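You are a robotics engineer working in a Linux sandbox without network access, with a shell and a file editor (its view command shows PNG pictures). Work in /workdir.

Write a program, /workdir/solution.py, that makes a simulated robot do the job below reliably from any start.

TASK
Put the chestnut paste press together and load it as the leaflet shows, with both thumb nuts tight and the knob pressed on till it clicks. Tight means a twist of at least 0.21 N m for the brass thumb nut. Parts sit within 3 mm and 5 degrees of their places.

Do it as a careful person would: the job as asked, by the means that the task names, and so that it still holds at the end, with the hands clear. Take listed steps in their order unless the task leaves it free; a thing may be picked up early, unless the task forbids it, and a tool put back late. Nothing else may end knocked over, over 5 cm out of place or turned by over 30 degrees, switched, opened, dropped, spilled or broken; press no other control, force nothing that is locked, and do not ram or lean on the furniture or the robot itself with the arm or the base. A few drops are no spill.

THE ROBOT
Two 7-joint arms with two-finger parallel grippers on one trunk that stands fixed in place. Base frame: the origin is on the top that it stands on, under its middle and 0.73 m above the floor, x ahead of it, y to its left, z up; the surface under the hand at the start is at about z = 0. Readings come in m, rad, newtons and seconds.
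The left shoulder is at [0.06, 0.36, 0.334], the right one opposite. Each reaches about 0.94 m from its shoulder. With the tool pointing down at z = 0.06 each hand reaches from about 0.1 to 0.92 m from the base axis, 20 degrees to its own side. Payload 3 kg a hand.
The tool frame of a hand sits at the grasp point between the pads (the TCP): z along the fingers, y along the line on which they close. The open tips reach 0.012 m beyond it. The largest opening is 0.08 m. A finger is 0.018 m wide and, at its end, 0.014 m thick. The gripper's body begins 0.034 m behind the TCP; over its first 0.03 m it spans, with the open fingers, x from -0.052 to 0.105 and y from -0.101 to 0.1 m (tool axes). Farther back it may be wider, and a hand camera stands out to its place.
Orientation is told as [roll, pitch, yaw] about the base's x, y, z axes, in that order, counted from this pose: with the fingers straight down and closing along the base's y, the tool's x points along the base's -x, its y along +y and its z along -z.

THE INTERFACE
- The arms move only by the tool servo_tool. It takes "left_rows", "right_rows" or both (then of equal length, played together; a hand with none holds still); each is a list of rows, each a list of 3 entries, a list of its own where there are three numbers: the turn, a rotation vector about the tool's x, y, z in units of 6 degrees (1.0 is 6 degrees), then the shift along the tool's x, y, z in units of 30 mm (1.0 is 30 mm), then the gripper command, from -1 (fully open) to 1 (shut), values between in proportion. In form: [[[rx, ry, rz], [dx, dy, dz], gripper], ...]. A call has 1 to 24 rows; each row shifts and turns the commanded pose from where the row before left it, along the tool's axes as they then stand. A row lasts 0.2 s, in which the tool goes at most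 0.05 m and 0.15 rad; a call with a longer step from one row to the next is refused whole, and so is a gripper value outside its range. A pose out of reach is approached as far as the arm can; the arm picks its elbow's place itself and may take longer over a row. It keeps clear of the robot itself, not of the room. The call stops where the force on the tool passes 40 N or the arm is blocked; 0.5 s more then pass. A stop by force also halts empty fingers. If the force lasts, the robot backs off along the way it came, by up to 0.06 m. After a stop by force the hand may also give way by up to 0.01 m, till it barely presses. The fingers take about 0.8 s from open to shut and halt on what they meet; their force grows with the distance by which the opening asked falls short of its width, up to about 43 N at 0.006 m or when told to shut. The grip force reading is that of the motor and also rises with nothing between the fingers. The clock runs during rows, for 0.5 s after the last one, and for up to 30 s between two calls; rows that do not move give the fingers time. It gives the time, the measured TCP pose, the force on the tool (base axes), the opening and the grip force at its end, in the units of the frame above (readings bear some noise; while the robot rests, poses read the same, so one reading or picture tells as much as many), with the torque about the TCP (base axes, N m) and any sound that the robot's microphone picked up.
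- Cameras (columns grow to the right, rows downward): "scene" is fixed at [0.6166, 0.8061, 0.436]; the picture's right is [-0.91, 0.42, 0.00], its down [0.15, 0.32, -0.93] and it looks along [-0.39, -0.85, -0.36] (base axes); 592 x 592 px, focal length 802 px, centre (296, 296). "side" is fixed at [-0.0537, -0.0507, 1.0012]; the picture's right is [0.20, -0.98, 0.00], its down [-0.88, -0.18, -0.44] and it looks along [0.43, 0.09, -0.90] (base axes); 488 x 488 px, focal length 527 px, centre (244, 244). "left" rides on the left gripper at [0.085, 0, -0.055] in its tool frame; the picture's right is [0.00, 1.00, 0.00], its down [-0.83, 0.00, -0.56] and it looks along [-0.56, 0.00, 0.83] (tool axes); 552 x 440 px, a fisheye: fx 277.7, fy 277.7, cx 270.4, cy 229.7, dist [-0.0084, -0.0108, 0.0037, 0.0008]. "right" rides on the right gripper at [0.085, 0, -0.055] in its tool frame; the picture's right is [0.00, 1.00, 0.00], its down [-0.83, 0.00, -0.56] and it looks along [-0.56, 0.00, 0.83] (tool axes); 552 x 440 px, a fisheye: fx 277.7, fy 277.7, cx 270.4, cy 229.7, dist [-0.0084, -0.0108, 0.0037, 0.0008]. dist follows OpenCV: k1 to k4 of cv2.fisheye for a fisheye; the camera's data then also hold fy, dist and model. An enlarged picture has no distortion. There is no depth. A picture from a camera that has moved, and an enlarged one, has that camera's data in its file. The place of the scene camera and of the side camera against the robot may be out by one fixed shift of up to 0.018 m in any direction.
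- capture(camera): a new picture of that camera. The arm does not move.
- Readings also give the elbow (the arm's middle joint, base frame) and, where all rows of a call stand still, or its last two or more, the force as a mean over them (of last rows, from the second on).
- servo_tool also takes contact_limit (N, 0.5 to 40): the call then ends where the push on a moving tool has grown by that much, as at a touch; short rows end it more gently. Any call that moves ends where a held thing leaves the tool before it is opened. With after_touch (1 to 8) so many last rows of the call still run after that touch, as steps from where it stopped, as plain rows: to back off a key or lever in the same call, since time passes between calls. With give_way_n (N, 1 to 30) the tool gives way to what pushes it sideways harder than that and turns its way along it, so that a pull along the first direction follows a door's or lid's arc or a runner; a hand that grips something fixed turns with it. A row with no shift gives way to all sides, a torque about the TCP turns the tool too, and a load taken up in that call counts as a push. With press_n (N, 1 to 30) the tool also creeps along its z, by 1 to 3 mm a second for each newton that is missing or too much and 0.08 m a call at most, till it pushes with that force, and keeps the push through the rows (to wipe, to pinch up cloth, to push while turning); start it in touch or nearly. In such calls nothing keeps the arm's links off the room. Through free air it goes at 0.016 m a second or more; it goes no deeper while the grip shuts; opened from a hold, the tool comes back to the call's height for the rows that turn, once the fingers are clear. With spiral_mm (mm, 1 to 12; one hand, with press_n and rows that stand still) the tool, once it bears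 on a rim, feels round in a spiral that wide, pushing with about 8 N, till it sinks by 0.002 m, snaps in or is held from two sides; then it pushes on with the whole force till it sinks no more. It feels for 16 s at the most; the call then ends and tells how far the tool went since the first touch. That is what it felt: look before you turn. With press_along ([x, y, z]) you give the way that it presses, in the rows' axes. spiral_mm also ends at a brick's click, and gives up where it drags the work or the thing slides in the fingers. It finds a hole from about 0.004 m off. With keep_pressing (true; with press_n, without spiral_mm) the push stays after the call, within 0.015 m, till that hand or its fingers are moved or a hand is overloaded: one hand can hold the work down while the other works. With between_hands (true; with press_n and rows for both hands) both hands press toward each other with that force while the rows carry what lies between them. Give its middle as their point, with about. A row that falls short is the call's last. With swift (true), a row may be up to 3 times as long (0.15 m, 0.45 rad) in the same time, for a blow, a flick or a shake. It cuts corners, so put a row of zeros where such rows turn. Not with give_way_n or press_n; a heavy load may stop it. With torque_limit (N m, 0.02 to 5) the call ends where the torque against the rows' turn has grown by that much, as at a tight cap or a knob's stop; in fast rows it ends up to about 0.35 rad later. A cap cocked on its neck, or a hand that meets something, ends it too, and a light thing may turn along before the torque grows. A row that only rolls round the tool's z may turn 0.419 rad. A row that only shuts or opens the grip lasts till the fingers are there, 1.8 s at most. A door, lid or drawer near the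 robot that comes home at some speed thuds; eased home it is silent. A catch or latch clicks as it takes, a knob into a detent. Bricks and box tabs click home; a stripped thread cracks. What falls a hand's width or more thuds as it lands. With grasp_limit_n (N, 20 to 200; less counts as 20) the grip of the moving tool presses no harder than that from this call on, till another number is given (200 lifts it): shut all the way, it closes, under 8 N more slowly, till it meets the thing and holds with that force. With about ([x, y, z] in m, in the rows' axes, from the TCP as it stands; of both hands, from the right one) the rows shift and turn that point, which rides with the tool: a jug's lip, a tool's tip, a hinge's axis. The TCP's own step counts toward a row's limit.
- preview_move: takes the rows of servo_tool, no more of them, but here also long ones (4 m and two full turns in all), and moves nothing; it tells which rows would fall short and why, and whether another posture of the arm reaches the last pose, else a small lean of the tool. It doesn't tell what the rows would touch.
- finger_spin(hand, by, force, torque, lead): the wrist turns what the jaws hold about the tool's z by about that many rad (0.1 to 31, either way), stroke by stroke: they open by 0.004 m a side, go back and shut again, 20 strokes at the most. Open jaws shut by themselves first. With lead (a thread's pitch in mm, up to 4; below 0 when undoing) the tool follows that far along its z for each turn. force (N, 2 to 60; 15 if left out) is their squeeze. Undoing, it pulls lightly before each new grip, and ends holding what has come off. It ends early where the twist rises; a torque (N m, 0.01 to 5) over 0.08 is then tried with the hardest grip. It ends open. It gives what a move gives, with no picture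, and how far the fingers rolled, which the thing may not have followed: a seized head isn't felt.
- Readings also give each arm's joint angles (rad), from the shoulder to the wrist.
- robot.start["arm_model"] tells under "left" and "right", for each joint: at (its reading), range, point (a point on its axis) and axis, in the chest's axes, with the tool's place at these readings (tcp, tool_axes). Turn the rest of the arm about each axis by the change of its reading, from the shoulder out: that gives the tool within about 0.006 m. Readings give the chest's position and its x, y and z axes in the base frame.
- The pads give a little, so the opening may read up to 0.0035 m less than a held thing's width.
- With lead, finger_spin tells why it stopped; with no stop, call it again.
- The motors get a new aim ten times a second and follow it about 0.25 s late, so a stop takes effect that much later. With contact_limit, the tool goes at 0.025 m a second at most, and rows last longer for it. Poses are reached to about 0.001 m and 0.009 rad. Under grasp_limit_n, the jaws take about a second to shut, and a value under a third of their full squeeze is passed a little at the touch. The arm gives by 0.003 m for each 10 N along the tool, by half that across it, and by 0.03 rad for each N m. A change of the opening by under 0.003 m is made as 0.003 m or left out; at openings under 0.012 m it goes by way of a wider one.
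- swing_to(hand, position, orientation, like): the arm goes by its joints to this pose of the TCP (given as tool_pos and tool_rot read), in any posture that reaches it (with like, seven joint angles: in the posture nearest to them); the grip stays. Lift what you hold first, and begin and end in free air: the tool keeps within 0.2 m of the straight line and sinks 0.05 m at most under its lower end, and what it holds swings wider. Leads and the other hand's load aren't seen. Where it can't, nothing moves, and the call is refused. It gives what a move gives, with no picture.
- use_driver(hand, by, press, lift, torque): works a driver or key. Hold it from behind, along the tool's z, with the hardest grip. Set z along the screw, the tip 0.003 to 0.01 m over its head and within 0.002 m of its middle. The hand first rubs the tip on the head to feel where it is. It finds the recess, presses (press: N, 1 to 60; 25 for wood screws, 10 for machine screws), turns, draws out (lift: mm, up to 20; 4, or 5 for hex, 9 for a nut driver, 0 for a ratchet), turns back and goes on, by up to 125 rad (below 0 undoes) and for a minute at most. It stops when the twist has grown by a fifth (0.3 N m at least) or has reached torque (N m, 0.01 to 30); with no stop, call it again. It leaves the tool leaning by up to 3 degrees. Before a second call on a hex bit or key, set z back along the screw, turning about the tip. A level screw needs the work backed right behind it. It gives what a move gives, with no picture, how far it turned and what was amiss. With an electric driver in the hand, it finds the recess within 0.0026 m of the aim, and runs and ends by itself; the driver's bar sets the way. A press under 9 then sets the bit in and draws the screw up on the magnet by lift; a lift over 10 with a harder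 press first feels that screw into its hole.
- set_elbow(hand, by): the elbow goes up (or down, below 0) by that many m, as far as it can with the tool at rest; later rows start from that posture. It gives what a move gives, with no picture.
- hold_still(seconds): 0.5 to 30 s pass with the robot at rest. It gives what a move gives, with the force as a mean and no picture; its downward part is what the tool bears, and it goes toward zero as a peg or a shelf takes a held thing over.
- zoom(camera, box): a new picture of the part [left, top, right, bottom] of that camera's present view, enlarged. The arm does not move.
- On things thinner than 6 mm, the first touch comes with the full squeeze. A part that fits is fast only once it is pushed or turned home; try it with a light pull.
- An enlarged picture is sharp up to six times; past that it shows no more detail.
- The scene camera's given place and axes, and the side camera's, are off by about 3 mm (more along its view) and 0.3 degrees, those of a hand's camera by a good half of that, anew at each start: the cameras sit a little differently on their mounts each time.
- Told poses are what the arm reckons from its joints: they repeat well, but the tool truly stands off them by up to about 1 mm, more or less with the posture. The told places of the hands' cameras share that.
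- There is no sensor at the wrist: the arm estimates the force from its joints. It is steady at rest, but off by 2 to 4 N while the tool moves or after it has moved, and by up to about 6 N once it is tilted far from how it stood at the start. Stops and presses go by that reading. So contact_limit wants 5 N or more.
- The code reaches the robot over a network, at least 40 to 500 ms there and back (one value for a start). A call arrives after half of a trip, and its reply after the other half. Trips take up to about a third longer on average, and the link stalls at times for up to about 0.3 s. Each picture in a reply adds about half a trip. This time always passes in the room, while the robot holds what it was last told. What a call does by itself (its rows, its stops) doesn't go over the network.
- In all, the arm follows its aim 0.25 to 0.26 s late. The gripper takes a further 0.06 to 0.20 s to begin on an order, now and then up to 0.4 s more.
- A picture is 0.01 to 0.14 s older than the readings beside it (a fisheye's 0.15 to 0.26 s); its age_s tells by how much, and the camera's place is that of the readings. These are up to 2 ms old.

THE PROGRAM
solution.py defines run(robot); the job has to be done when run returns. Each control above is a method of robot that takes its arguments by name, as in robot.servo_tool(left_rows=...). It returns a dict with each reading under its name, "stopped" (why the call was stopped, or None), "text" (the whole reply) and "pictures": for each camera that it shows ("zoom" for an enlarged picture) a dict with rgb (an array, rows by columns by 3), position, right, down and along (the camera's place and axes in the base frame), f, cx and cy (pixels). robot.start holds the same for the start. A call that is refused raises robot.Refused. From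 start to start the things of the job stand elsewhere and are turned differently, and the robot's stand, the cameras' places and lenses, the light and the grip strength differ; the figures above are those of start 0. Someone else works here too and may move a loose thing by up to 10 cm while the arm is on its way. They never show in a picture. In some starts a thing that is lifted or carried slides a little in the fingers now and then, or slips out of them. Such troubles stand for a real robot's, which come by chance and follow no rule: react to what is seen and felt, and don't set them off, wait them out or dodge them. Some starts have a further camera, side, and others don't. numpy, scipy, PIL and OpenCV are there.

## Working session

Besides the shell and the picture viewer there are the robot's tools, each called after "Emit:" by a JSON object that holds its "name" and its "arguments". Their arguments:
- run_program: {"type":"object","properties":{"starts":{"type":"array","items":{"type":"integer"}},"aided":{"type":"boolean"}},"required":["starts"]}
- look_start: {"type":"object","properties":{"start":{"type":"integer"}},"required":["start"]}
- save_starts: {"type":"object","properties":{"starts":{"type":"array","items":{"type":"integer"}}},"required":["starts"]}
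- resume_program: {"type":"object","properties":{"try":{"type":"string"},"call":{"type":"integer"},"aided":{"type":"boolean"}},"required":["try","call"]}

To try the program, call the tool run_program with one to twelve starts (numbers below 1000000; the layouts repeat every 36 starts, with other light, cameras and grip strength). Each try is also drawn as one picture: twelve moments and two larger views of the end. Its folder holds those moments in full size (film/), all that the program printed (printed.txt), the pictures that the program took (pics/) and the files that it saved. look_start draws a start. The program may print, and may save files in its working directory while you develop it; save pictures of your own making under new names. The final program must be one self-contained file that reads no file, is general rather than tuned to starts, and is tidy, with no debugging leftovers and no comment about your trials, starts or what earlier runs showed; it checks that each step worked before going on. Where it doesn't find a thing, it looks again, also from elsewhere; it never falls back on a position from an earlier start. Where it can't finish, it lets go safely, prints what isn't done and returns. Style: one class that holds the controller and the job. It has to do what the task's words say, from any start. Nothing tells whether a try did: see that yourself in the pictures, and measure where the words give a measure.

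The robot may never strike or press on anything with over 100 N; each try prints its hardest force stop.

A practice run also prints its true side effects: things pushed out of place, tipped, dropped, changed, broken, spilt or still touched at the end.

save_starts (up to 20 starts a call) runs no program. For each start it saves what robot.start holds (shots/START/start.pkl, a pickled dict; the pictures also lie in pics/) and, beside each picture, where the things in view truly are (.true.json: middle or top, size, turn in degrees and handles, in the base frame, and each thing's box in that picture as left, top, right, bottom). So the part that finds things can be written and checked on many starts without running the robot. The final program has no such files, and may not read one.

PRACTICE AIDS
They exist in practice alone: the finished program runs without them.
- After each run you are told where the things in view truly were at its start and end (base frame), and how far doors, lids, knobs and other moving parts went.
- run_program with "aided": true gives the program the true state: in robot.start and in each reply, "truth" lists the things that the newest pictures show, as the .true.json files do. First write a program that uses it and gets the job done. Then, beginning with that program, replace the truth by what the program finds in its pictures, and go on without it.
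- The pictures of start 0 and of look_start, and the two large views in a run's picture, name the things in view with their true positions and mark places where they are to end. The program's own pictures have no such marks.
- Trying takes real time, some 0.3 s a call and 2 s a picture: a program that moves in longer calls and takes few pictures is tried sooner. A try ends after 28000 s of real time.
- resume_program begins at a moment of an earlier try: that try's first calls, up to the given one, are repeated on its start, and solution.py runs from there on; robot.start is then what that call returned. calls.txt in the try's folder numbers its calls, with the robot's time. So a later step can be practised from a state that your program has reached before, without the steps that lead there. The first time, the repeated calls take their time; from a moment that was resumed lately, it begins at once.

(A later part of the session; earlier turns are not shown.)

```bash
cd /workdir && sed -n 1,400p src/h_job.py
```

```text
# ----------------------------------------------------------------------------------------------
# The job
# ----------------------------------------------------------------------------------------------

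# Where each hand camera looks at the table from (x, y, yaw), first and when that isn't enough.
STATIONS = [{"left": [(360, 520, 0), (450, 180, 0), (220, 140, 0)],
             "right": [(360, -480, 0), (450, -180, 0), (220, -140, 0)]},
            {"left": [(260, 680, -40), (470, 380, -60), (380, 60, -30)],
             "right": [(260, -640, 40), (470, -380, 60), (380, -60, 30)]}]
SEARCH_ORDER = ["shelf", "bar", "ring", "die", "paste", "bush", "nut", "knob", "piston", "sleeve", "cup", "barrel"]
GRIP_LIMITS = {"cup": 20, "ring": 20, "barrel": 20, "nut": 40}
PASTE_OPENING = 33
THREAD_LEAD = 1.25 / (2 * np.pi)
THREAD_RUN = 8.7
NUDGES = [[(0, 0, 0)], [(0, 0, 0), *circle(1.3, count=4)], [(0, 0, 0), *circle(2.2, count=6)]]
ATTEMPTS = 7
STILL = np.zeros((2, 3))


class Job:
    """Drives the robot through the leaflet. A move that goes wrong raises RuntimeError."""

    def __init__(self, robot):
        self.robot = robot
        self.readings = robot.start
        self.asked = {hand: self.opening(hand) for hand in SIDES}
        self.fisheyes = {hand: lens_of(robot.start["pictures"][hand]) for hand in SIDES}
        self.told_mounts = {hand: inverse(self.pose(hand)) @ told_eye(robot.start["pictures"][hand])
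                            for hand in SIDES}
        self.mounts = {}
        self.room = Record(heights=np.float32(2000) * (CELLS[..., 0] > UNSEEN_FROM), brink=UNSEEN_FROM)
        self.loose = []
        self.press = []
        self.to_do = list(LEAFLET)
        self.hand = "left"
        self.load = None
        self.clicked = False
        self.lost = True
        self.own_ground = np.ones(MAP_SIZE, bool)
        self.fallen = set()
        self.doubted = []
        self.way = None
        self.shunned = []
        self.unseen = None

    # Readings and plain moves of the working hand

    def pose(self, hand=None):
        hand = hand or self.hand
        axes = Rotation.from_euler("xyz", self.readings[hand + "_tool_rot"]).as_matrix() @ FINGERS_DOWN
        return frame(1000 * np.array(self.readings[hand + "_tool_pos"]), axes)

    def opening(self, hand=None):
        return 1000 * self.readings[(hand or self.hand) + "_opening"]

    def joints(self, hand=None):
        return np.array(self.readings[(hand or self.hand) + "_joint angles"])

    def command(self, name, **arguments):
        """Tells whether the call ended at a touch or a twist that it was asked to feel for."""
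        self.readings = getattr(self.robot, name)(**arguments)
        self.clicked |= "snap" in str(self.readings.get("heard"))
        stopped = self.readings["stopped"]
        slipped = "left the tool" in str(stopped)
        if self.load and (slipped or self.opening() < self.load.opening - 3):
            self.fallen.add(self.load.part.kind)
            self.load = self.way = None
            raise RuntimeError("it has slipped out of the fingers")
        if stopped and "asked" not in stopped and not slipped:
            raise RuntimeError(stopped)
        return bool(stopped)

    def written(self, rows):
        """Rows, each a turn and a shift in the tool's axes, as the robot takes them."""
        grip = float(np.clip(1 - self.asked[self.hand] / 40, -1, 1))
        return {self.hand + "_rows": [[(np.array(turn) / (6 * DEG)).tolist(), (np.array(shift) / 30).tolist(), grip]
                                      for turn, shift in rows]}

    def play(self, rows, **options):
        return any(self.command("servo_tool", **self.written(rows[first:first + 24]), **options)
                   for first in range(0, len(rows), 24))

    def rows_to(self, goal, pace):
        start = self.pose()
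        turn, way = turn_between(start, goal), goal[:3, 3] - start[:3, 3]
        count = int(max(norm(way) / pace, norm(turn) / 0.12)) + 1
        return [(turn / count, way @ start[:3, :3] @ turned(turn * row / count) / count) for row in range(count)]

    def glide(self, goal, pace, settle=False, **options):
        """Moves the tool straight to a pose, by pace a row."""
        touched = self.play(self.rows_to(goal, pace) + [STILL] * 2 * settle, **options)
        if not touched and norm(self.pose()[:3, 3] - goal[:3, 3]) > 6 + pace / 2:
            raise RuntimeError("the arm fell short of its aim")
        return touched

    def lift(self, height, pace, **options):
        return self.glide(raised(self.pose(), height), pace, **options)

    def grip(self, opening, **options):
        self.asked[self.hand] = min(opening, 80)
        self.play([STILL], **options)

    def skin(self):
        """Points on the hand and its load, in the tool's frame."""
        load = [bounds(Record(kind=self.load.part.kind, pose=inverse(self.load.grasp)), 0)] if self.load else []
        return np.vstack([hand_skin(self.opening())[::2], *load])

    def maps(self, hand, angle=None, without=None):
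        """What one hand has to keep clear of, with the other arm waiting at an angle."""
        heights = self.room.heights.copy()
        stamp_idle_arm(heights, OTHER[hand], angle or self.joints(OTHER[hand])[0])
        for part in self.loose + self.press:
            if part is not without:
                stamp_part(heights, part.kind, part.pose)
        return maps_of(heights, self.room.brink)

    def swing(self, goal):
        """Swings to a posture; tells whether there was a clear way."""
        chain = route(self.maps(self.hand), self.hand, self.joints(), goal, self.skin())
        for joints in chain:
            self.swing_straight(self.joints(), joints)
        return bool(chain)

    def swing_straight(self, start, goal):
        """Swings from one posture to another. Close to itself the robot only lets the tool glide."""
        pose = forward(self.hand, goal)
        if stray(self.hand, start, goal) < 140:
            try:
                angles = Rotation.from_matrix(pose[:3, :3] @ FINGERS_DOWN).as_euler("xyz")
                self.command("swing_to", hand=self.hand, position=(pose[:3, 3] / 1000).tolist(),
                             orientation=angles.tolist(), like=goal.tolist())
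                return
            except self.robot.Refused:
                if abs(goal - start).max() < 0.3:
                    self.glide(pose, 25)
                    return
        self.swing_straight(start, (start + goal) / 2)
        self.swing_straight((start + goal) / 2, goal)

    def rise(self):
        """Takes the hand and its load up, slowly at first, until they clear everything."""
        points = apply(self.pose(), self.skin())
        height, rows = TALLEST - FINGER_TIP - points[:, 2].min(), []
        for way, pace in (((0, 0, min(height, 32)), 8), (way_out(self.room.brink, points), 8),
                          ((0, 0, max(height - 32, 0)), 30)):
            count = int(np.ceil(norm(way) / pace))
            rows += [((0, 0, 0), way @ self.pose()[:3, :3] / max(count, 1))] * count
        if height > 2:
            self.play(rows)

    def use(self, hand, angle=PARKED[0]):
        """Makes one hand the working one; the other arm goes to wait at an angle."""
        self.hand, waiting = OTHER[hand], np.r_[angle, PARKED[1:]]
        if abs((self.joints() - waiting) / (1, 3, 3, 3, 3, 3, 3)).max() > 0.15 and not self.swing(waiting):
            raise RuntimeError("the other arm can't get out of the way")
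        self.hand = hand

    # Looking

    def view(self, picture):
        view = view_of(picture, told_eye(picture) @ inverse(self.told_mounts[self.hand]), self.mounts[self.hand])
        mask_hand(view, self.opening())
        return view

    def zoom(self, middle, half):
        """An enlarged picture of a part of the hand camera's view."""
        middle = np.clip(middle, half, self.fisheyes[self.hand].size - half)
        box = np.r_[middle - half, middle + half].astype(float)
        return self.robot.zoom(camera=self.hand, box=box.tolist())["pictures"]["zoom"]

    def look_at(self, points):
        eye = self.pose() @ self.mounts[self.hand]
        pixels = through(self.fisheyes[self.hand], apply(inverse(eye), points))
        low, high = pixels.min(0), pixels.max(0)
        return self.view(self.zoom((low + high) / 2, np.clip(max(high - low) / 2, 48, 170)))

    def set_camera_right(self):
        told = self.told_mounts[self.hand]
        picture = self.zoom(self.fisheyes[self.hand].centre + (0, 105), np.array([160, 65]))
        self.mounts[self.hand] = shifted(told, -mount_error(view_of(picture, told_eye(picture) @ inverse(told), told)))

    def survey(self):
        """Maps the table and finds the base and the parts that are still to be fitted."""
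        wide, close = [], []
        for stations in STATIONS:
            for hand in sorted(SIDES, key=lambda hand: hand != self.hand):
                self.use(hand)
                self.grip(80)
                for x, y, yaw in stations[hand]:
                    axes = tool_axes(yaw * DEG, 22 * DEG)
                    tool = frame((x, y, 450) - axes @ self.told_mounts[hand][:3, 3], axes)
                    if not self.swing(easiest_posture(hand, tool)[0]):
                        raise RuntimeError("there is no clear way for the arm")
                    self.play([STILL])
                    if hand not in self.mounts:
                        self.set_camera_right()
                    wide.append(self.view(self.robot.capture(camera=hand)["pictures"][hand]))
                    close.append(self.view(self.zoom(self.fisheyes[hand].centre - (0, 60), 150)))
            self.room = room_of(wide)
            for view in close:
                mask_leaflets(view, self.room)
            sure = self.find_base(close) and self.find_parts(close)
            if sure:
                break
        if not self.press:
            raise RuntimeError("the base is not to be seen")
        for part in self.press[:1] + self.loose:
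            take_out(self.room, part)
        if sure and self.own_ground.all():
            self.own_ground = grown(self.room.bare, 4) | np.any([footprint(part, 80) for part in self.loose], 0)
        self.lost = False

    def choose(self, views, kind, allowed):
        """The likeliest part of a kind on the allowed cells; None if nothing is like it."""
        looks, found = LOOKS[kind], []
        for rests in ([(z, 0) for z in looks.rests], [(0, lean) for lean in looks.leans]):
            for part in find(views, kind, allowed, rests):
                part.likeness *= 0.6 ** sum(doubt.kind == kind and norm(doubt.pose[:2, 3] - part.pose[:2, 3]) < 10
                                            and abs(lean_of(doubt.pose) - lean_of(part.pose)) < 8 * DEG
                                            for doubt in self.doubted)
                found.append(part)
            best = max(found, key=lambda part: part.likeness, default=None)
            if best and best.likeness > 0.75 * looks.usual and kind not in self.fallen:
                break
        return best if best and best.likeness > 0.45 * looks.usual else None

    def find_base(self, views):
        covered = cv2.blur(self.room.bare.astype(np.float32), (41, 41)) < 0.8
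        base = self.choose(views, "base", self.room.within & covered) if len(self.press) < 3 else None
        if base:
            self.move_press(base.pose)
        return bool(self.press)

    def move_press(self, pose):
        self.press = self.press or [Record(kind="base", pose=pose)]
        change = min(alike("base", pose), key=lambda pose: norm(turn_between(self.press[0].pose, pose)))
        change = change @ inverse(self.press[0].pose)
        for part in self.press:
            part.pose = change @ part.pose
        self.level_press()

    def level_press(self):
        """Stands each part of the press upright at the height of its seat."""
        base = self.press[0].pose
        level = upright(base[:3, 3] * (1, 1, 0), yaw_of(base)) @ inverse(base)
        for part, seat in zip(self.press, [0] + [step.seat for step in LEAFLET]):
            pose = level @ part.pose
            part.pose = upright((*pose[:2, 3], seat), yaw_of(pose))

    def find_parts(self, views):
        """Tells whether all parts were found beyond doubt."""
        self.loose = []
        for kind in sorted((step.kind for step in self.to_do), key=SEARCH_ORDER.index):
            allowed = self.room.within & self.own_ground
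            for other in self.press[:1] + self.loose:
                allowed &= ~footprint(other, 0.7 * (SHAPES[kind].slab or (0, SHAPES[kind].radius))[1])
            part = self.choose(views, kind, allowed)
            if part:
                part.pose = settled(part)
                self.loose.append(part)
        return sum(part.likeness > 0.65 * LOOKS[part.kind].usual for part in self.loose) == len(self.to_do)

    def sight_part(self, part):
        """Measures where a loose part stands, from close by."""
        others = [other for other in self.loose + self.press if other is not part]
        seen = Record(kind=part.kind, pose=part.pose)
        view = self.look_at(bounds(seen, 10))
        if not in_sight(view, bounds(seen, 0)).any():
            return
        seen.pose = shifted(seen.pose, best_shift([view], [seen], lattice((8, 8, 0), 0.5), others))
        lean = 3 if part.kind == "paste" or lean_of(part.pose) > 4 * DEG else 0.3
        fit([view], [group([seen], (3, 3, 2, lean, lean, 2 if SHAPES[part.kind].slab else 0))], others)
        if likeness([view], seen, others) < 0.5 * LOOKS[part.kind].usual:
            self.doubted.append(Record(kind=part.kind, pose=part.pose))
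            raise RuntimeError(f"the {part.kind} is not where it was")
        part.pose = settled(seen)

    def sight_load(self, view, others):
        """Measures how the load sits in the fingers."""
        load = self.load
        squeeze = view.tool @ np.diag([1, load.opening / load.step.width if load.part.kind == "paste" else 1, 1, 1])
        kept = Record(kind=load.part.kind, pose=squeeze @ inverse(load.grasp))
        shift = best_shift([view], [kept], lattice((12, 0, 12), 0.6) @ view.tool[:3, :3].T, others)
        slid = Record(kind=kept.kind, pose=shifted(kept.pose, shift))
        for body in (kept, slid):
            fit([view], [group([body], (1.5, 0.7, 1.5, 0.7, 2, 0.7 if SHAPES[body.kind].slab else 0))], others)
            body.support = support(view, [body], others)
        seen = slid if slid.support > 1.1 * kept.support else kept
        if seen.support < 0.2:
            raise RuntimeError(f"the {seen.kind} does not sit right in the fingers")
        held = inverse(squeeze) @ seen.pose
        load.grasp = inverse(frame(held[:3, 3], Rotation.from_matrix(held[:3, :3]).as_matrix()))
        return seen

    def sight_press(self, points, reach):
        """Measures where the press and the load are, in one picture of some points."""
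        held = Record(kind=self.load.part.kind, pose=self.pose() @ inverse(self.load.grasp))
        view = self.look_at(np.vstack([points, bounds(held, 5)]))
        held = self.sight_load(view, self.press)
        shift = best_shift([view], self.press, lattice((reach, reach, 0), reach / 8), [held], reach / 12)
        kept, slid = ([Record(kind=part.kind, pose=shifted(part.pose, way)) for part in self.press] for way in (0, shift))
        for press in (kept, slid):
            play = [group([part], (0.5, 0.5, 0.3, 0, 0, 0.3 if SHAPES[part.kind].slab else 0)) for part in press[1:]]
            fit([view], [group(press, (2, 2, 1, 0.2, 0.2, 1)), *play], [held])
        seen = slid if support(view, slid, [held]) > 1.1 * support(view, kept, [held]) + 0.02 else kept
        if support(view, seen, [held]) < 0.2:
            raise RuntimeError("the press is not where it was")
        self.press = seen

    def sight_seat(self, step, yaw):
        """The part that sits in a step's seat or is caught just above it; None if none is seen."""
        home = Record(kind=step.kind, pose=upright(self.seat_of(step)[:3, 3], yaw))
        view = self.look_at(bounds(home, 20))
        shift = best_shift([view], [home], lattice((2, 2, 12), 0.7) + (0, 0, 14), self.press)
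        caught = Record(kind=step.kind, pose=shifted(home.pose, shift))
        for part in (home, caught):
            press = [Record(kind=other.kind, pose=other.pose) for other in self.press]
            fit([view], [group([*press, part], (1, 1, 1.5, 0.1, 0.1, 0.3)),
                         group([part], (1, 1, 1.5, 2, 2, 0.5 if SHAPES[part.kind].slab else 0))])
            part.support = support(view, [part], press)
            part.pose = self.press[0].pose @ inverse(press[0].pose) @ part.pose
        part = caught if caught.support > 1.2 * home.support + 0.03 else home
        return part if part.support > 0.18 else None

    # Planning

    def seat_of(self, step, gate=-1):
        """Where a step's part sits when it is in line with one of its gates."""
        kind, height = step.gates[gate]
        guide = next(part.pose for part in self.press if part.kind == kind)
        x, y, _ = apply(guide, (step.at, 0, height - guide[2, 3]))
        return upright((x, y, step.seat), yaw_of(self.press[0].pose))

    def best_descent(self, maps, hand, step, stances, grasp, gap, screw=False):
        """The cheapest descent that brings a grasp, with a gap to open by, to one of a part's stances."""
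        skin, found = hand_skin(step.width + gap), []
        for stance in stances if fits_hand(step.kind, grasp) else []:
            way = descent_to(maps, hand, stance @ grasp, skin, TALLEST + step.tip)
            if way:
                way.stances, way.stance, way.grasp = stances, stance, grasp
                way.cost += sum(1.5 + 4 * (norm(turn_between(bad.tool, way.tool)) < 0.5) for bad in self.shunned
                                if bad.hand == hand and norm(bad.tool[:3, 3] - way.tool[:3, 3]) < 30)
                found.append(way)
        if screw:
            found = sorted(found, key=lambda way: way.cost)[:8]
            for way in found:
                way.cost += 8 / (np.ptp(free_roll(maps, hand, way.low, skin)) + 0.01) - 1.6
        return min(found, key=lambda way: way.cost, default=None)

    def free_places(self, part):
        taken = ~self.room.bare
        for other in self.loose + self.press:
            if other is not part:
                taken |= footprint(other, 4)
        return free_places(part.kind, taken)

    def plan(self, step, part):
        """How to take a part and where to bring it: to the press, or else to a place on the table
        from which it can get there."""
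        if lean_of(part.pose) > FALLEN:
            return self.plan_turn(step, part)
        maps = lru_cache(None)(lambda hand, angle: self.maps(hand, angle, part))
        stops = [part.pose, raised(self.seat_of(step), step.short)]

        @lru_cache(None)
        def descent(stop, hand, angle, spot, tilt):
            return self.best_descent(maps(hand, angle), hand, step, alike(step.kind, stops[stop]),
                                     grasp_of(step, spot, tilt), 8 if stop == 1 else 12,
                                     stop == 1 and step.kind == "nut")

        def leg(start, end):
            best = Record(cost=np.inf)
            tilts = TILTS[:1] if end == 1 and step.kind == "nut" else TILTS
            for tilt, hand, spot in product(tilts, SIDES, step.spots):
                angle = waiting_angle(OTHER[hand], [stops[stop] for stop in (start, end) if stop < 2])
                cost = TILT_COST * abs(tilt) + 0.6 * (hand != self.hand)
                ways = {}
                for stop in sorted((start, end)):
                    ways[stop] = cost < best.cost - 0.6 and descent(stop, hand, angle, spot, tilt)
                    cost += ways[stop].cost if ways[stop] else np.inf
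                if cost < best.cost:
                    best = Record(cost=cost, part=part, step=step, angle=angle, pick=ways[start], put=ways[end],
                                  final=end == 1)
            return best

        best = leg(0, 1)
        if best.cost > 12:
            for place in self.free_places(part)[:90 if SHAPES[part.kind].slab else 12]:
                stops.append(place)
                first = leg(0, len(stops) - 1)
                if first.cost + RELAY_COST < best.cost:
                    first.cost += RELAY_COST + leg(len(stops) - 1, 1).cost
                    best = min(best, first, key=lambda plan: plan.cost)
        return best

    def plan_turn(self, step, part):
        """How to take a fallen part and put it down turned towards upright, or else at a better place."""
        kind, lean, best = part.kind, lean_of(part.pose), Record(cost=np.inf)
```

```bash
cd /workdir && sed -n 400,744p src/h_job.py
```

```text
        kind, lean, best = part.kind, lean_of(part.pose), Record(cost=np.inf)
        if lean > UPSIDE_DOWN:
            step = leaflet_step(kind, step.seat, step.gates, *HEAD_GRIPS[kind][::-1])
        places = [place[:3, 3] for place in self.free_places(part)[:40:8]]
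        for hand in SIDES:
            angle = waiting_angle(OTHER[hand], [part.pose])
            maps = self.maps(hand, angle, part)
            for side, tilt, turn in TURNS:
                grasp = grasp_of(step, (2.5 * side * (lean < UPSIDE_DOWN), 0), tilt * DEG + side * lean)
                pick = self.best_descent(maps, hand, step, alike(kind, part.pose), grasp, 12)
                if not pick or pick.cost + 20 * (not turn) > best.cost:
                    continue
                rests = [resting(kind, -side * max(lean - turn * DEG, 0), yaw * DEG) for yaw in range(0, 360, 30)]
                drop = max(4 - apply(rests[0] @ grasp, hand_skin(80))[:, 2].min(), 0)
                stances = [shifted(rest, place + (0, 0, drop)) for place in places for rest in rests]
                put = self.best_descent(maps, hand, step, stances, grasp, 8)
                cost = pick.cost + put.cost + drop / 3 + 20 * (not turn) if put else np.inf
                if cost < best.cost:
                    best = Record(cost=cost, part=part, step=step, angle=angle, pick=pick, put=put, final=False)
        return best

    # Handling

    def before_sill(self, tool):
        return shifted(tool, way_out(self.room.brink, apply(tool, self.skin())))

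    def go_down(self, tool):
        """Goes to a pose below, slowly over the last part of the way."""
        free = self.before_sill(tool)
        if self.pose()[2, 3] > tool[2, 3] + 30:
            self.glide(raised(free, 24), 30)
        if free[0, 3] < tool[0, 3] - 5:
            self.glide(free, 8)
        self.glide(tool, 8, settle=True)

    def hover(self, way):
        """Swings to the top of a descent; tells whether the robot agrees that it can go down there."""
        self.way = way
        if self.swing(way.high):
            self.play([STILL])
            rows = self.rows_to(self.before_sill(way.tool), 25)
            if "short" not in self.robot.preview_move(**self.written(rows))["text"]:
                return True
        self.shunned.append(way)
        return False

    def bring(self, put):
        """Carries the load to the top of a descent, or of one like it if that one won't do."""
        load, stances = self.load, put.stances
        for _ in range(4):
            if put and self.hover(put):
                return put
            put = self.best_descent(self.maps(self.hand), self.hand, load.step, stances, load.grasp, 8,
                                    load.step.kind == "nut")
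        raise RuntimeError("the hand can't bring it down")

    def overlap(self, part, tool):
        """How far a part reaches up past the finger tips, with the tool in a pose."""
        return corners_of(part.kind, part.pose)[:, 2].max() - tool[2, 3] + FINGER_TIP

    def take(self, step, part, pick):
        part.pose = pick.stance
        self.sight_part(part)
        tool = grasp_on(part, pick.grasp)
        self.go_down(raised(tool, self.overlap(part, tool) + 25))
        self.sight_part(part)
        tool = grasp_on(part, pick.grasp)
        self.glide(raised(tool, self.overlap(part, tool) + 5), 5)
        if self.glide(tool, 3, contact_limit=8) and self.pose()[2, 3] > tool[2, 3] + 2.5:
            raise RuntimeError("the hand met something on its way down")
        if part.kind == "paste":
            self.grip(PASTE_OPENING)
        else:
            self.grip(0, grasp_limit_n=GRIP_LIMITS.get(part.kind, 200))
        if not -5.5 < self.opening() - step.width < 2:
            raise RuntimeError("the fingers did not close on it")
        off = inverse(part.pose @ pick.grasp) @ self.pose()
        grasp = pick.grasp @ frame(off[:3, 3] * (1, 0, 1), spin(1, turn_between(np.eye(4), off)[1]))
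        self.loose = [other for other in self.loose if other is not part]
        self.load = Record(part=part, step=step, grasp=grasp, opening=self.opening(), pick=pick)

    def underside(self):
        return (self.pose() @ inverse(self.load.grasp))[2, 3]

    def lower_to(self, height, pace, force):
        """Lowers the load until its underside is at a height; tells whether it got there."""
        self.lift(height - self.underside(), pace, contact_limit=force)
        return self.underside() < height + 2

    def let_go(self):
        """Opens the fingers and lifts them off the part, which is returned."""
        part, step = self.load.part, self.load.step
        part.pose = self.pose() @ inverse(self.load.grasp)
        self.load = None
        self.grip(step.width + 8)
        self.lift(self.overlap(part, self.pose()) + 8, 5)
        return part

    def set_down(self, put):
        """Puts the load on the table."""
        put = self.bring(put)
        self.go_down(raised(put.stance, 40) @ self.load.grasp)
        held = Record(kind=self.load.part.kind, pose=self.pose() @ inverse(self.load.grasp))
        self.sight_load(self.look_at(bounds(held, 12)), [])
        if not self.glide(raised(put.stance, 6) @ self.load.grasp, 5, contact_limit=10):
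            self.lift(-7, 1, contact_limit=6)
        self.loose.append(self.let_go())
        self.rise()

    def held_seat(self, step, gate):
        """A step's seat, turned as the load is."""
        seat, held = self.seat_of(step, gate), self.pose() @ inverse(self.load.grasp)
        if SHAPES[step.kind].slab:
            return min(alike(step.kind, seat), key=lambda pose: norm(turn_between(held, pose)))
        return upright(seat[:3, 3], yaw_of(held))

    def look_over_seat(self, step):
        """Holds the load where one picture shows both it and what it has to go on or into."""
        form, seat, top = SHAPES[step.kind], self.held_seat(step, 0), step.gates[0][1]
        mouth = Record(kind=step.kind, pose=raised(seat, top - step.seat))
        if form.slab:
            maps, side = self.maps(self.hand), np.copysign(1, self.load.grasp[1, 3])
            asides = [mouth.pose @ frame((0, side * way, 20)) @ self.load.grasp for way in (-60, -40, 70, 0)]
            tool = next((tool for tool in asides if descent_to(maps, self.hand, tool, self.skin(), 0)), asides[-1])
            points = apply(self.press[0].pose, list(product((-POST, POST), [0], (0, POST_TOP))))
        else:
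            tool = raised(mouth.pose, 18 + 1.3 * form.radius) @ self.load.grasp
            points = apply(mouth.pose, np.vstack([circle(form.radius + 12), circle(form.radius + 12, -20)]))
        self.go_down(tool)
        self.sight_press(points, 3)

    def pass_gate(self, step, gate, nudges):
        """Leads the load down past one of its gates, trying each nudge in turn."""
        height = step.gates[gate][1]
        seat = self.held_seat(step, gate)
        for nudge in nudges:
            for gap in (12, 6, 3, 1.5):
                if self.underside() > height + gap + 1 or gap < 2:
                    tool = shifted(seat, np.add(nudge, (0, 0, height + gap - step.seat))) @ self.load.grasp
                    self.glide(tool, max(gap / 2, 2), contact_limit=8)
            if self.lower_to(max(height - 6, step.seat + step.short), 1.5, 8):
                return True
            self.lift(height + 5 - self.underside(), 2)
        return False

    def insert(self, step, put):
        self.bring(put)
        self.sight_press(bounds(self.press[0], 0), 8)
        for nudges in NUDGES:
            if clearance(self.maps(self.hand), apply(raised(self.held_seat(step, -1), step.short) @ self.load.grasp,
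                                                     hand_skin(step.width + 8)[:len(HAND_SKIN)])) < 0:
                raise RuntimeError(f"the hand has no room with the {step.kind} held like this")
            self.look_over_seat(step)
            if all(self.pass_gate(step, gate, nudges) for gate in range(len(step.gates))) and self.slide_home(step):
                return
            self.lift(step.gates[0][1] + 20 - self.underside(), 5)
        raise RuntimeError(f"the {step.kind} does not go in")

    def slide_home(self, step):
        """Lowers the load the rest of the way, in line with the base as far as its guide has play."""
        off = apply(self.press[0].pose, (step.at, 0, step.seat)) - self.seat_of(step)[:3, 3]
        if norm(off) > 0.5:
            self.glide(shifted(self.pose(), unit(off) * min(norm(off), 1.5)), 1, contact_limit=8)
        end = step.seat + step.short
        for force in (10, 13, 16):
            if self.underside() < end + 6 or self.lower_to(end + 4, 5, force):
                return self.lower_to(end - 0.5, 1, 6) or self.underside() < end + 3
        return False

    def roll(self, angle, sink=0.0, **options):
        """Turns the tool about its own axis, clockwise from above; returns whether a twist
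        stopped it and how far it got."""
        count, start = int(abs(angle) / 0.38) + 1, self.pose()
        twisted = self.play([((0, 0, angle / count), (0, 0, sink / count))] * count, **options)
        return twisted, (turn_between(start, self.pose())[2] - angle / 2 + np.pi) % (2 * np.pi) + angle / 2 - np.pi

    def screw_down(self, step):
        """Turns the held nut down its post stroke by stroke, past the thread's length and until two
        strokes running end at a firm twist. The pads slip before the thread would suffer."""
        load, self.load = self.load, None
        x, y, floor = (upright(self.seat_of(step)[:3, 3], yaw_of(self.pose() @ inverse(load.grasp))) @ load.grasp)[:3, 3]
        top, run, firm = self.pose()[2, 3], 0, 0
        for _ in range(45):
            first, last = free_roll(self.maps(self.hand), self.hand, self.joints(), hand_skin(step.width + 10))
            angle = min(last, 4.2)
            twisted, angle = self.roll(angle, min(angle * THREAD_LEAD, self.pose()[2, 3] - floor),
                                       torque_limit=0.25 if run > THREAD_RUN else 0.8)
            firm = firm + 1 if twisted and angle < 1.2 else 0
            run += angle * THREAD_LEAD
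            if firm > 1 or run > 1.5 * THREAD_RUN:
                break
            self.grip(step.width + 10)
            self.roll(max(first, last - (2 if run > THREAD_RUN else 4.2)) - angle)
            axes = tool_axes(yaw_of(self.pose() @ frame(rotation=FINGERS_DOWN)))
            self.glide(frame((x, y, max(floor, top - run)), axes), 2)
            self.grip(0)
            if self.opening() < step.width - 5:
                raise RuntimeError("the fingers have lost the nut")
        if firm < 2:
            raise RuntimeError("the nut does not come tight")
        self.load = load

    def press_home(self, step):
        """Pushes the knob with the shut fingers, ever deeper until it clicks. The arm's give limits
        the force, and each push is brief so as to spare the paste."""
        top = self.seat_of(step)[:3, 3] + (0, 0, SHAPES["knob"].height + step.short)
        axes = self.pose()[:3, :3]
        tool = frame(top - FINGER_TIP * axes[:, 2], axes)
        self.glide(raised(tool, 15), 5)
        self.grip(0)
        for depth in (18, 22, 26, 29, 32, 35):
            if not self.clicked:
                self.glide(raised(tool, 3), 3, settle=True)
                self.play([((0, 0, 0), way * depth * axes[2]) for way in (-1, 1)])
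        self.glide(raised(tool, 20), 5)
        self.grip(60)
        if not self.clicked:
            raise RuntimeError("the knob does not click")

    def accept(self, step, part):
        """Adds a part to the press if it is in its place, else to the loose ones; tells which."""
        off = part.pose[:3, 3] - self.seat_of(step)[:3, 3]
        if norm(off[:2]) > 3 or off[2] > 3 or lean_of(part.pose) > 5 * DEG:
            self.loose.append(part)
            return False
        self.press.append(part)
        self.level_press()
        return True

    def search_seat(self, step):
        """Looks for a missing part in its seat. One that was let go there is taken to be there."""
        seat = self.seat_of(step)
        ways = [self.best_descent(self.maps(hand), hand, step, alike(step.kind, raised(seat, 60)),
                                  grasp_of(step, step.spots[0], 0), 30) for hand in SIDES]
        way, part = min((way for way in ways if way), key=lambda way: way.cost, default=None), None
        if way:
            self.use(way.hand)
            self.grip(step.width + 30)
            if self.hover(way):
                self.go_down(way.tool)
                part = self.sight_seat(step, yaw_of(seat))
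                self.rise()
        return part or (Record(kind=step.kind, pose=seat) if self.unseen is step else None)

    def carry_out(self, step):
        """Takes a step's part one leg further; tells whether it is in its place then."""
        parts = [part for part in self.loose if part.kind == step.kind]
        if len(parts) < sum(other.kind == step.kind for other in self.to_do):
            part = self.search_seat(step)
            if part and step.kind == "nut":
                self.loose.append(part)
            elif part and self.accept(step, part):
                return True
            parts = [part] if part else parts
        plan = min((self.plan(step, part) for part in parts), key=lambda plan: plan.cost, default=None)
        if not plan:
            raise RuntimeError("it is not to be seen")
        if plan.cost == np.inf:
            raise RuntimeError("no hand can bring it to its place")
        self.use(plan.pick.hand, plan.angle)
        self.grip(plan.step.width + 12)
        if not self.hover(plan.pick):
            return False
        self.take(plan.step, plan.part, plan.pick)
        if plan.final:
            return self.fit_in(step, plan.put)
        self.rise()
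        if lean_of(plan.part.pose) > FALLEN:
            self.lost = True
            self.fallen.add(step.kind)
        self.set_down(plan.put)
        return False

    def fit_in(self, step, put):
        """Fits the load into the press; tells whether it is in its place then."""
        self.clicked = False
        if step.kind != "nut" or norm(self.load.part.pose[:3, 3] - self.seat_of(step)[:3, 3]) > 12:
            self.rise()
            self.insert(step, put)
        if step.kind == "nut":
            self.screw_down(step)
        yaw = yaw_of(self.let_go().pose)
        if step.kind == "knob":
            self.press_home(step)
        self.lift(45, 15, settle=True)
        part = self.sight_seat(step, yaw)
        self.rise()
        if not part:
            self.unseen, self.way = step, None
            raise RuntimeError("it is not to be seen in its place")
        return self.accept(step, part)

    def free_hand(self):
        """After a trouble: lifts the hand clear and puts what it still holds on the table."""
        if not self.load:
            self.grip(self.opening() + 8)
        self.rise()
        if self.load:
            load, maps = self.load, self.maps(self.hand)
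            ways = (self.best_descent(maps, self.hand, load.step, alike(load.part.kind, place), load.grasp, 12)
                    for place in self.free_places(load.part)[:30])
            self.set_down(next((way for way in ways if way), load.pick))

    def get_ready(self):
        """Lifts both hands from where they start and parks the one that looks second."""
        for self.hand in SIDES:
            tool = self.pose()
            self.glide(frame((min(tool[0, 3], 480), tool[1, 3], 400), tool[:3, :3]), 30)
        self.use("left")

    def attempt(self, action, subject):
        """Does something and returns what it gives; after a trouble, tells of it and returns None."""
        try:
            return action()
        except (RuntimeError, self.robot.Refused) as trouble:
            print(f"{subject}: {trouble}")
            self.lost = True
            self.shunned += [self.way] if self.way else []
            return None
        finally:
            self.way = None

    def advance(self):
        if self.lost:
            self.free_hand()
            self.survey()
        return self.carry_out(self.to_do[0])

    def run(self):
        self.attempt(self.get_ready, "start")
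        troubles = 0
        while self.to_do and troubles < ATTEMPTS:
            if self.attempt(self.advance, self.to_do[0].kind):
                self.to_do.pop(0)
                troubles = 0
            else:
                troubles += 1 if self.lost else 0.5
        if self.to_do:
            self.attempt(self.free_hand, "end")
            print("Not done: " + ", ".join(step.kind for step in self.to_do))
        self.attempt(lambda: self.use(OTHER[self.hand]), "end")


def run(robot):
    Job(robot).run()
```

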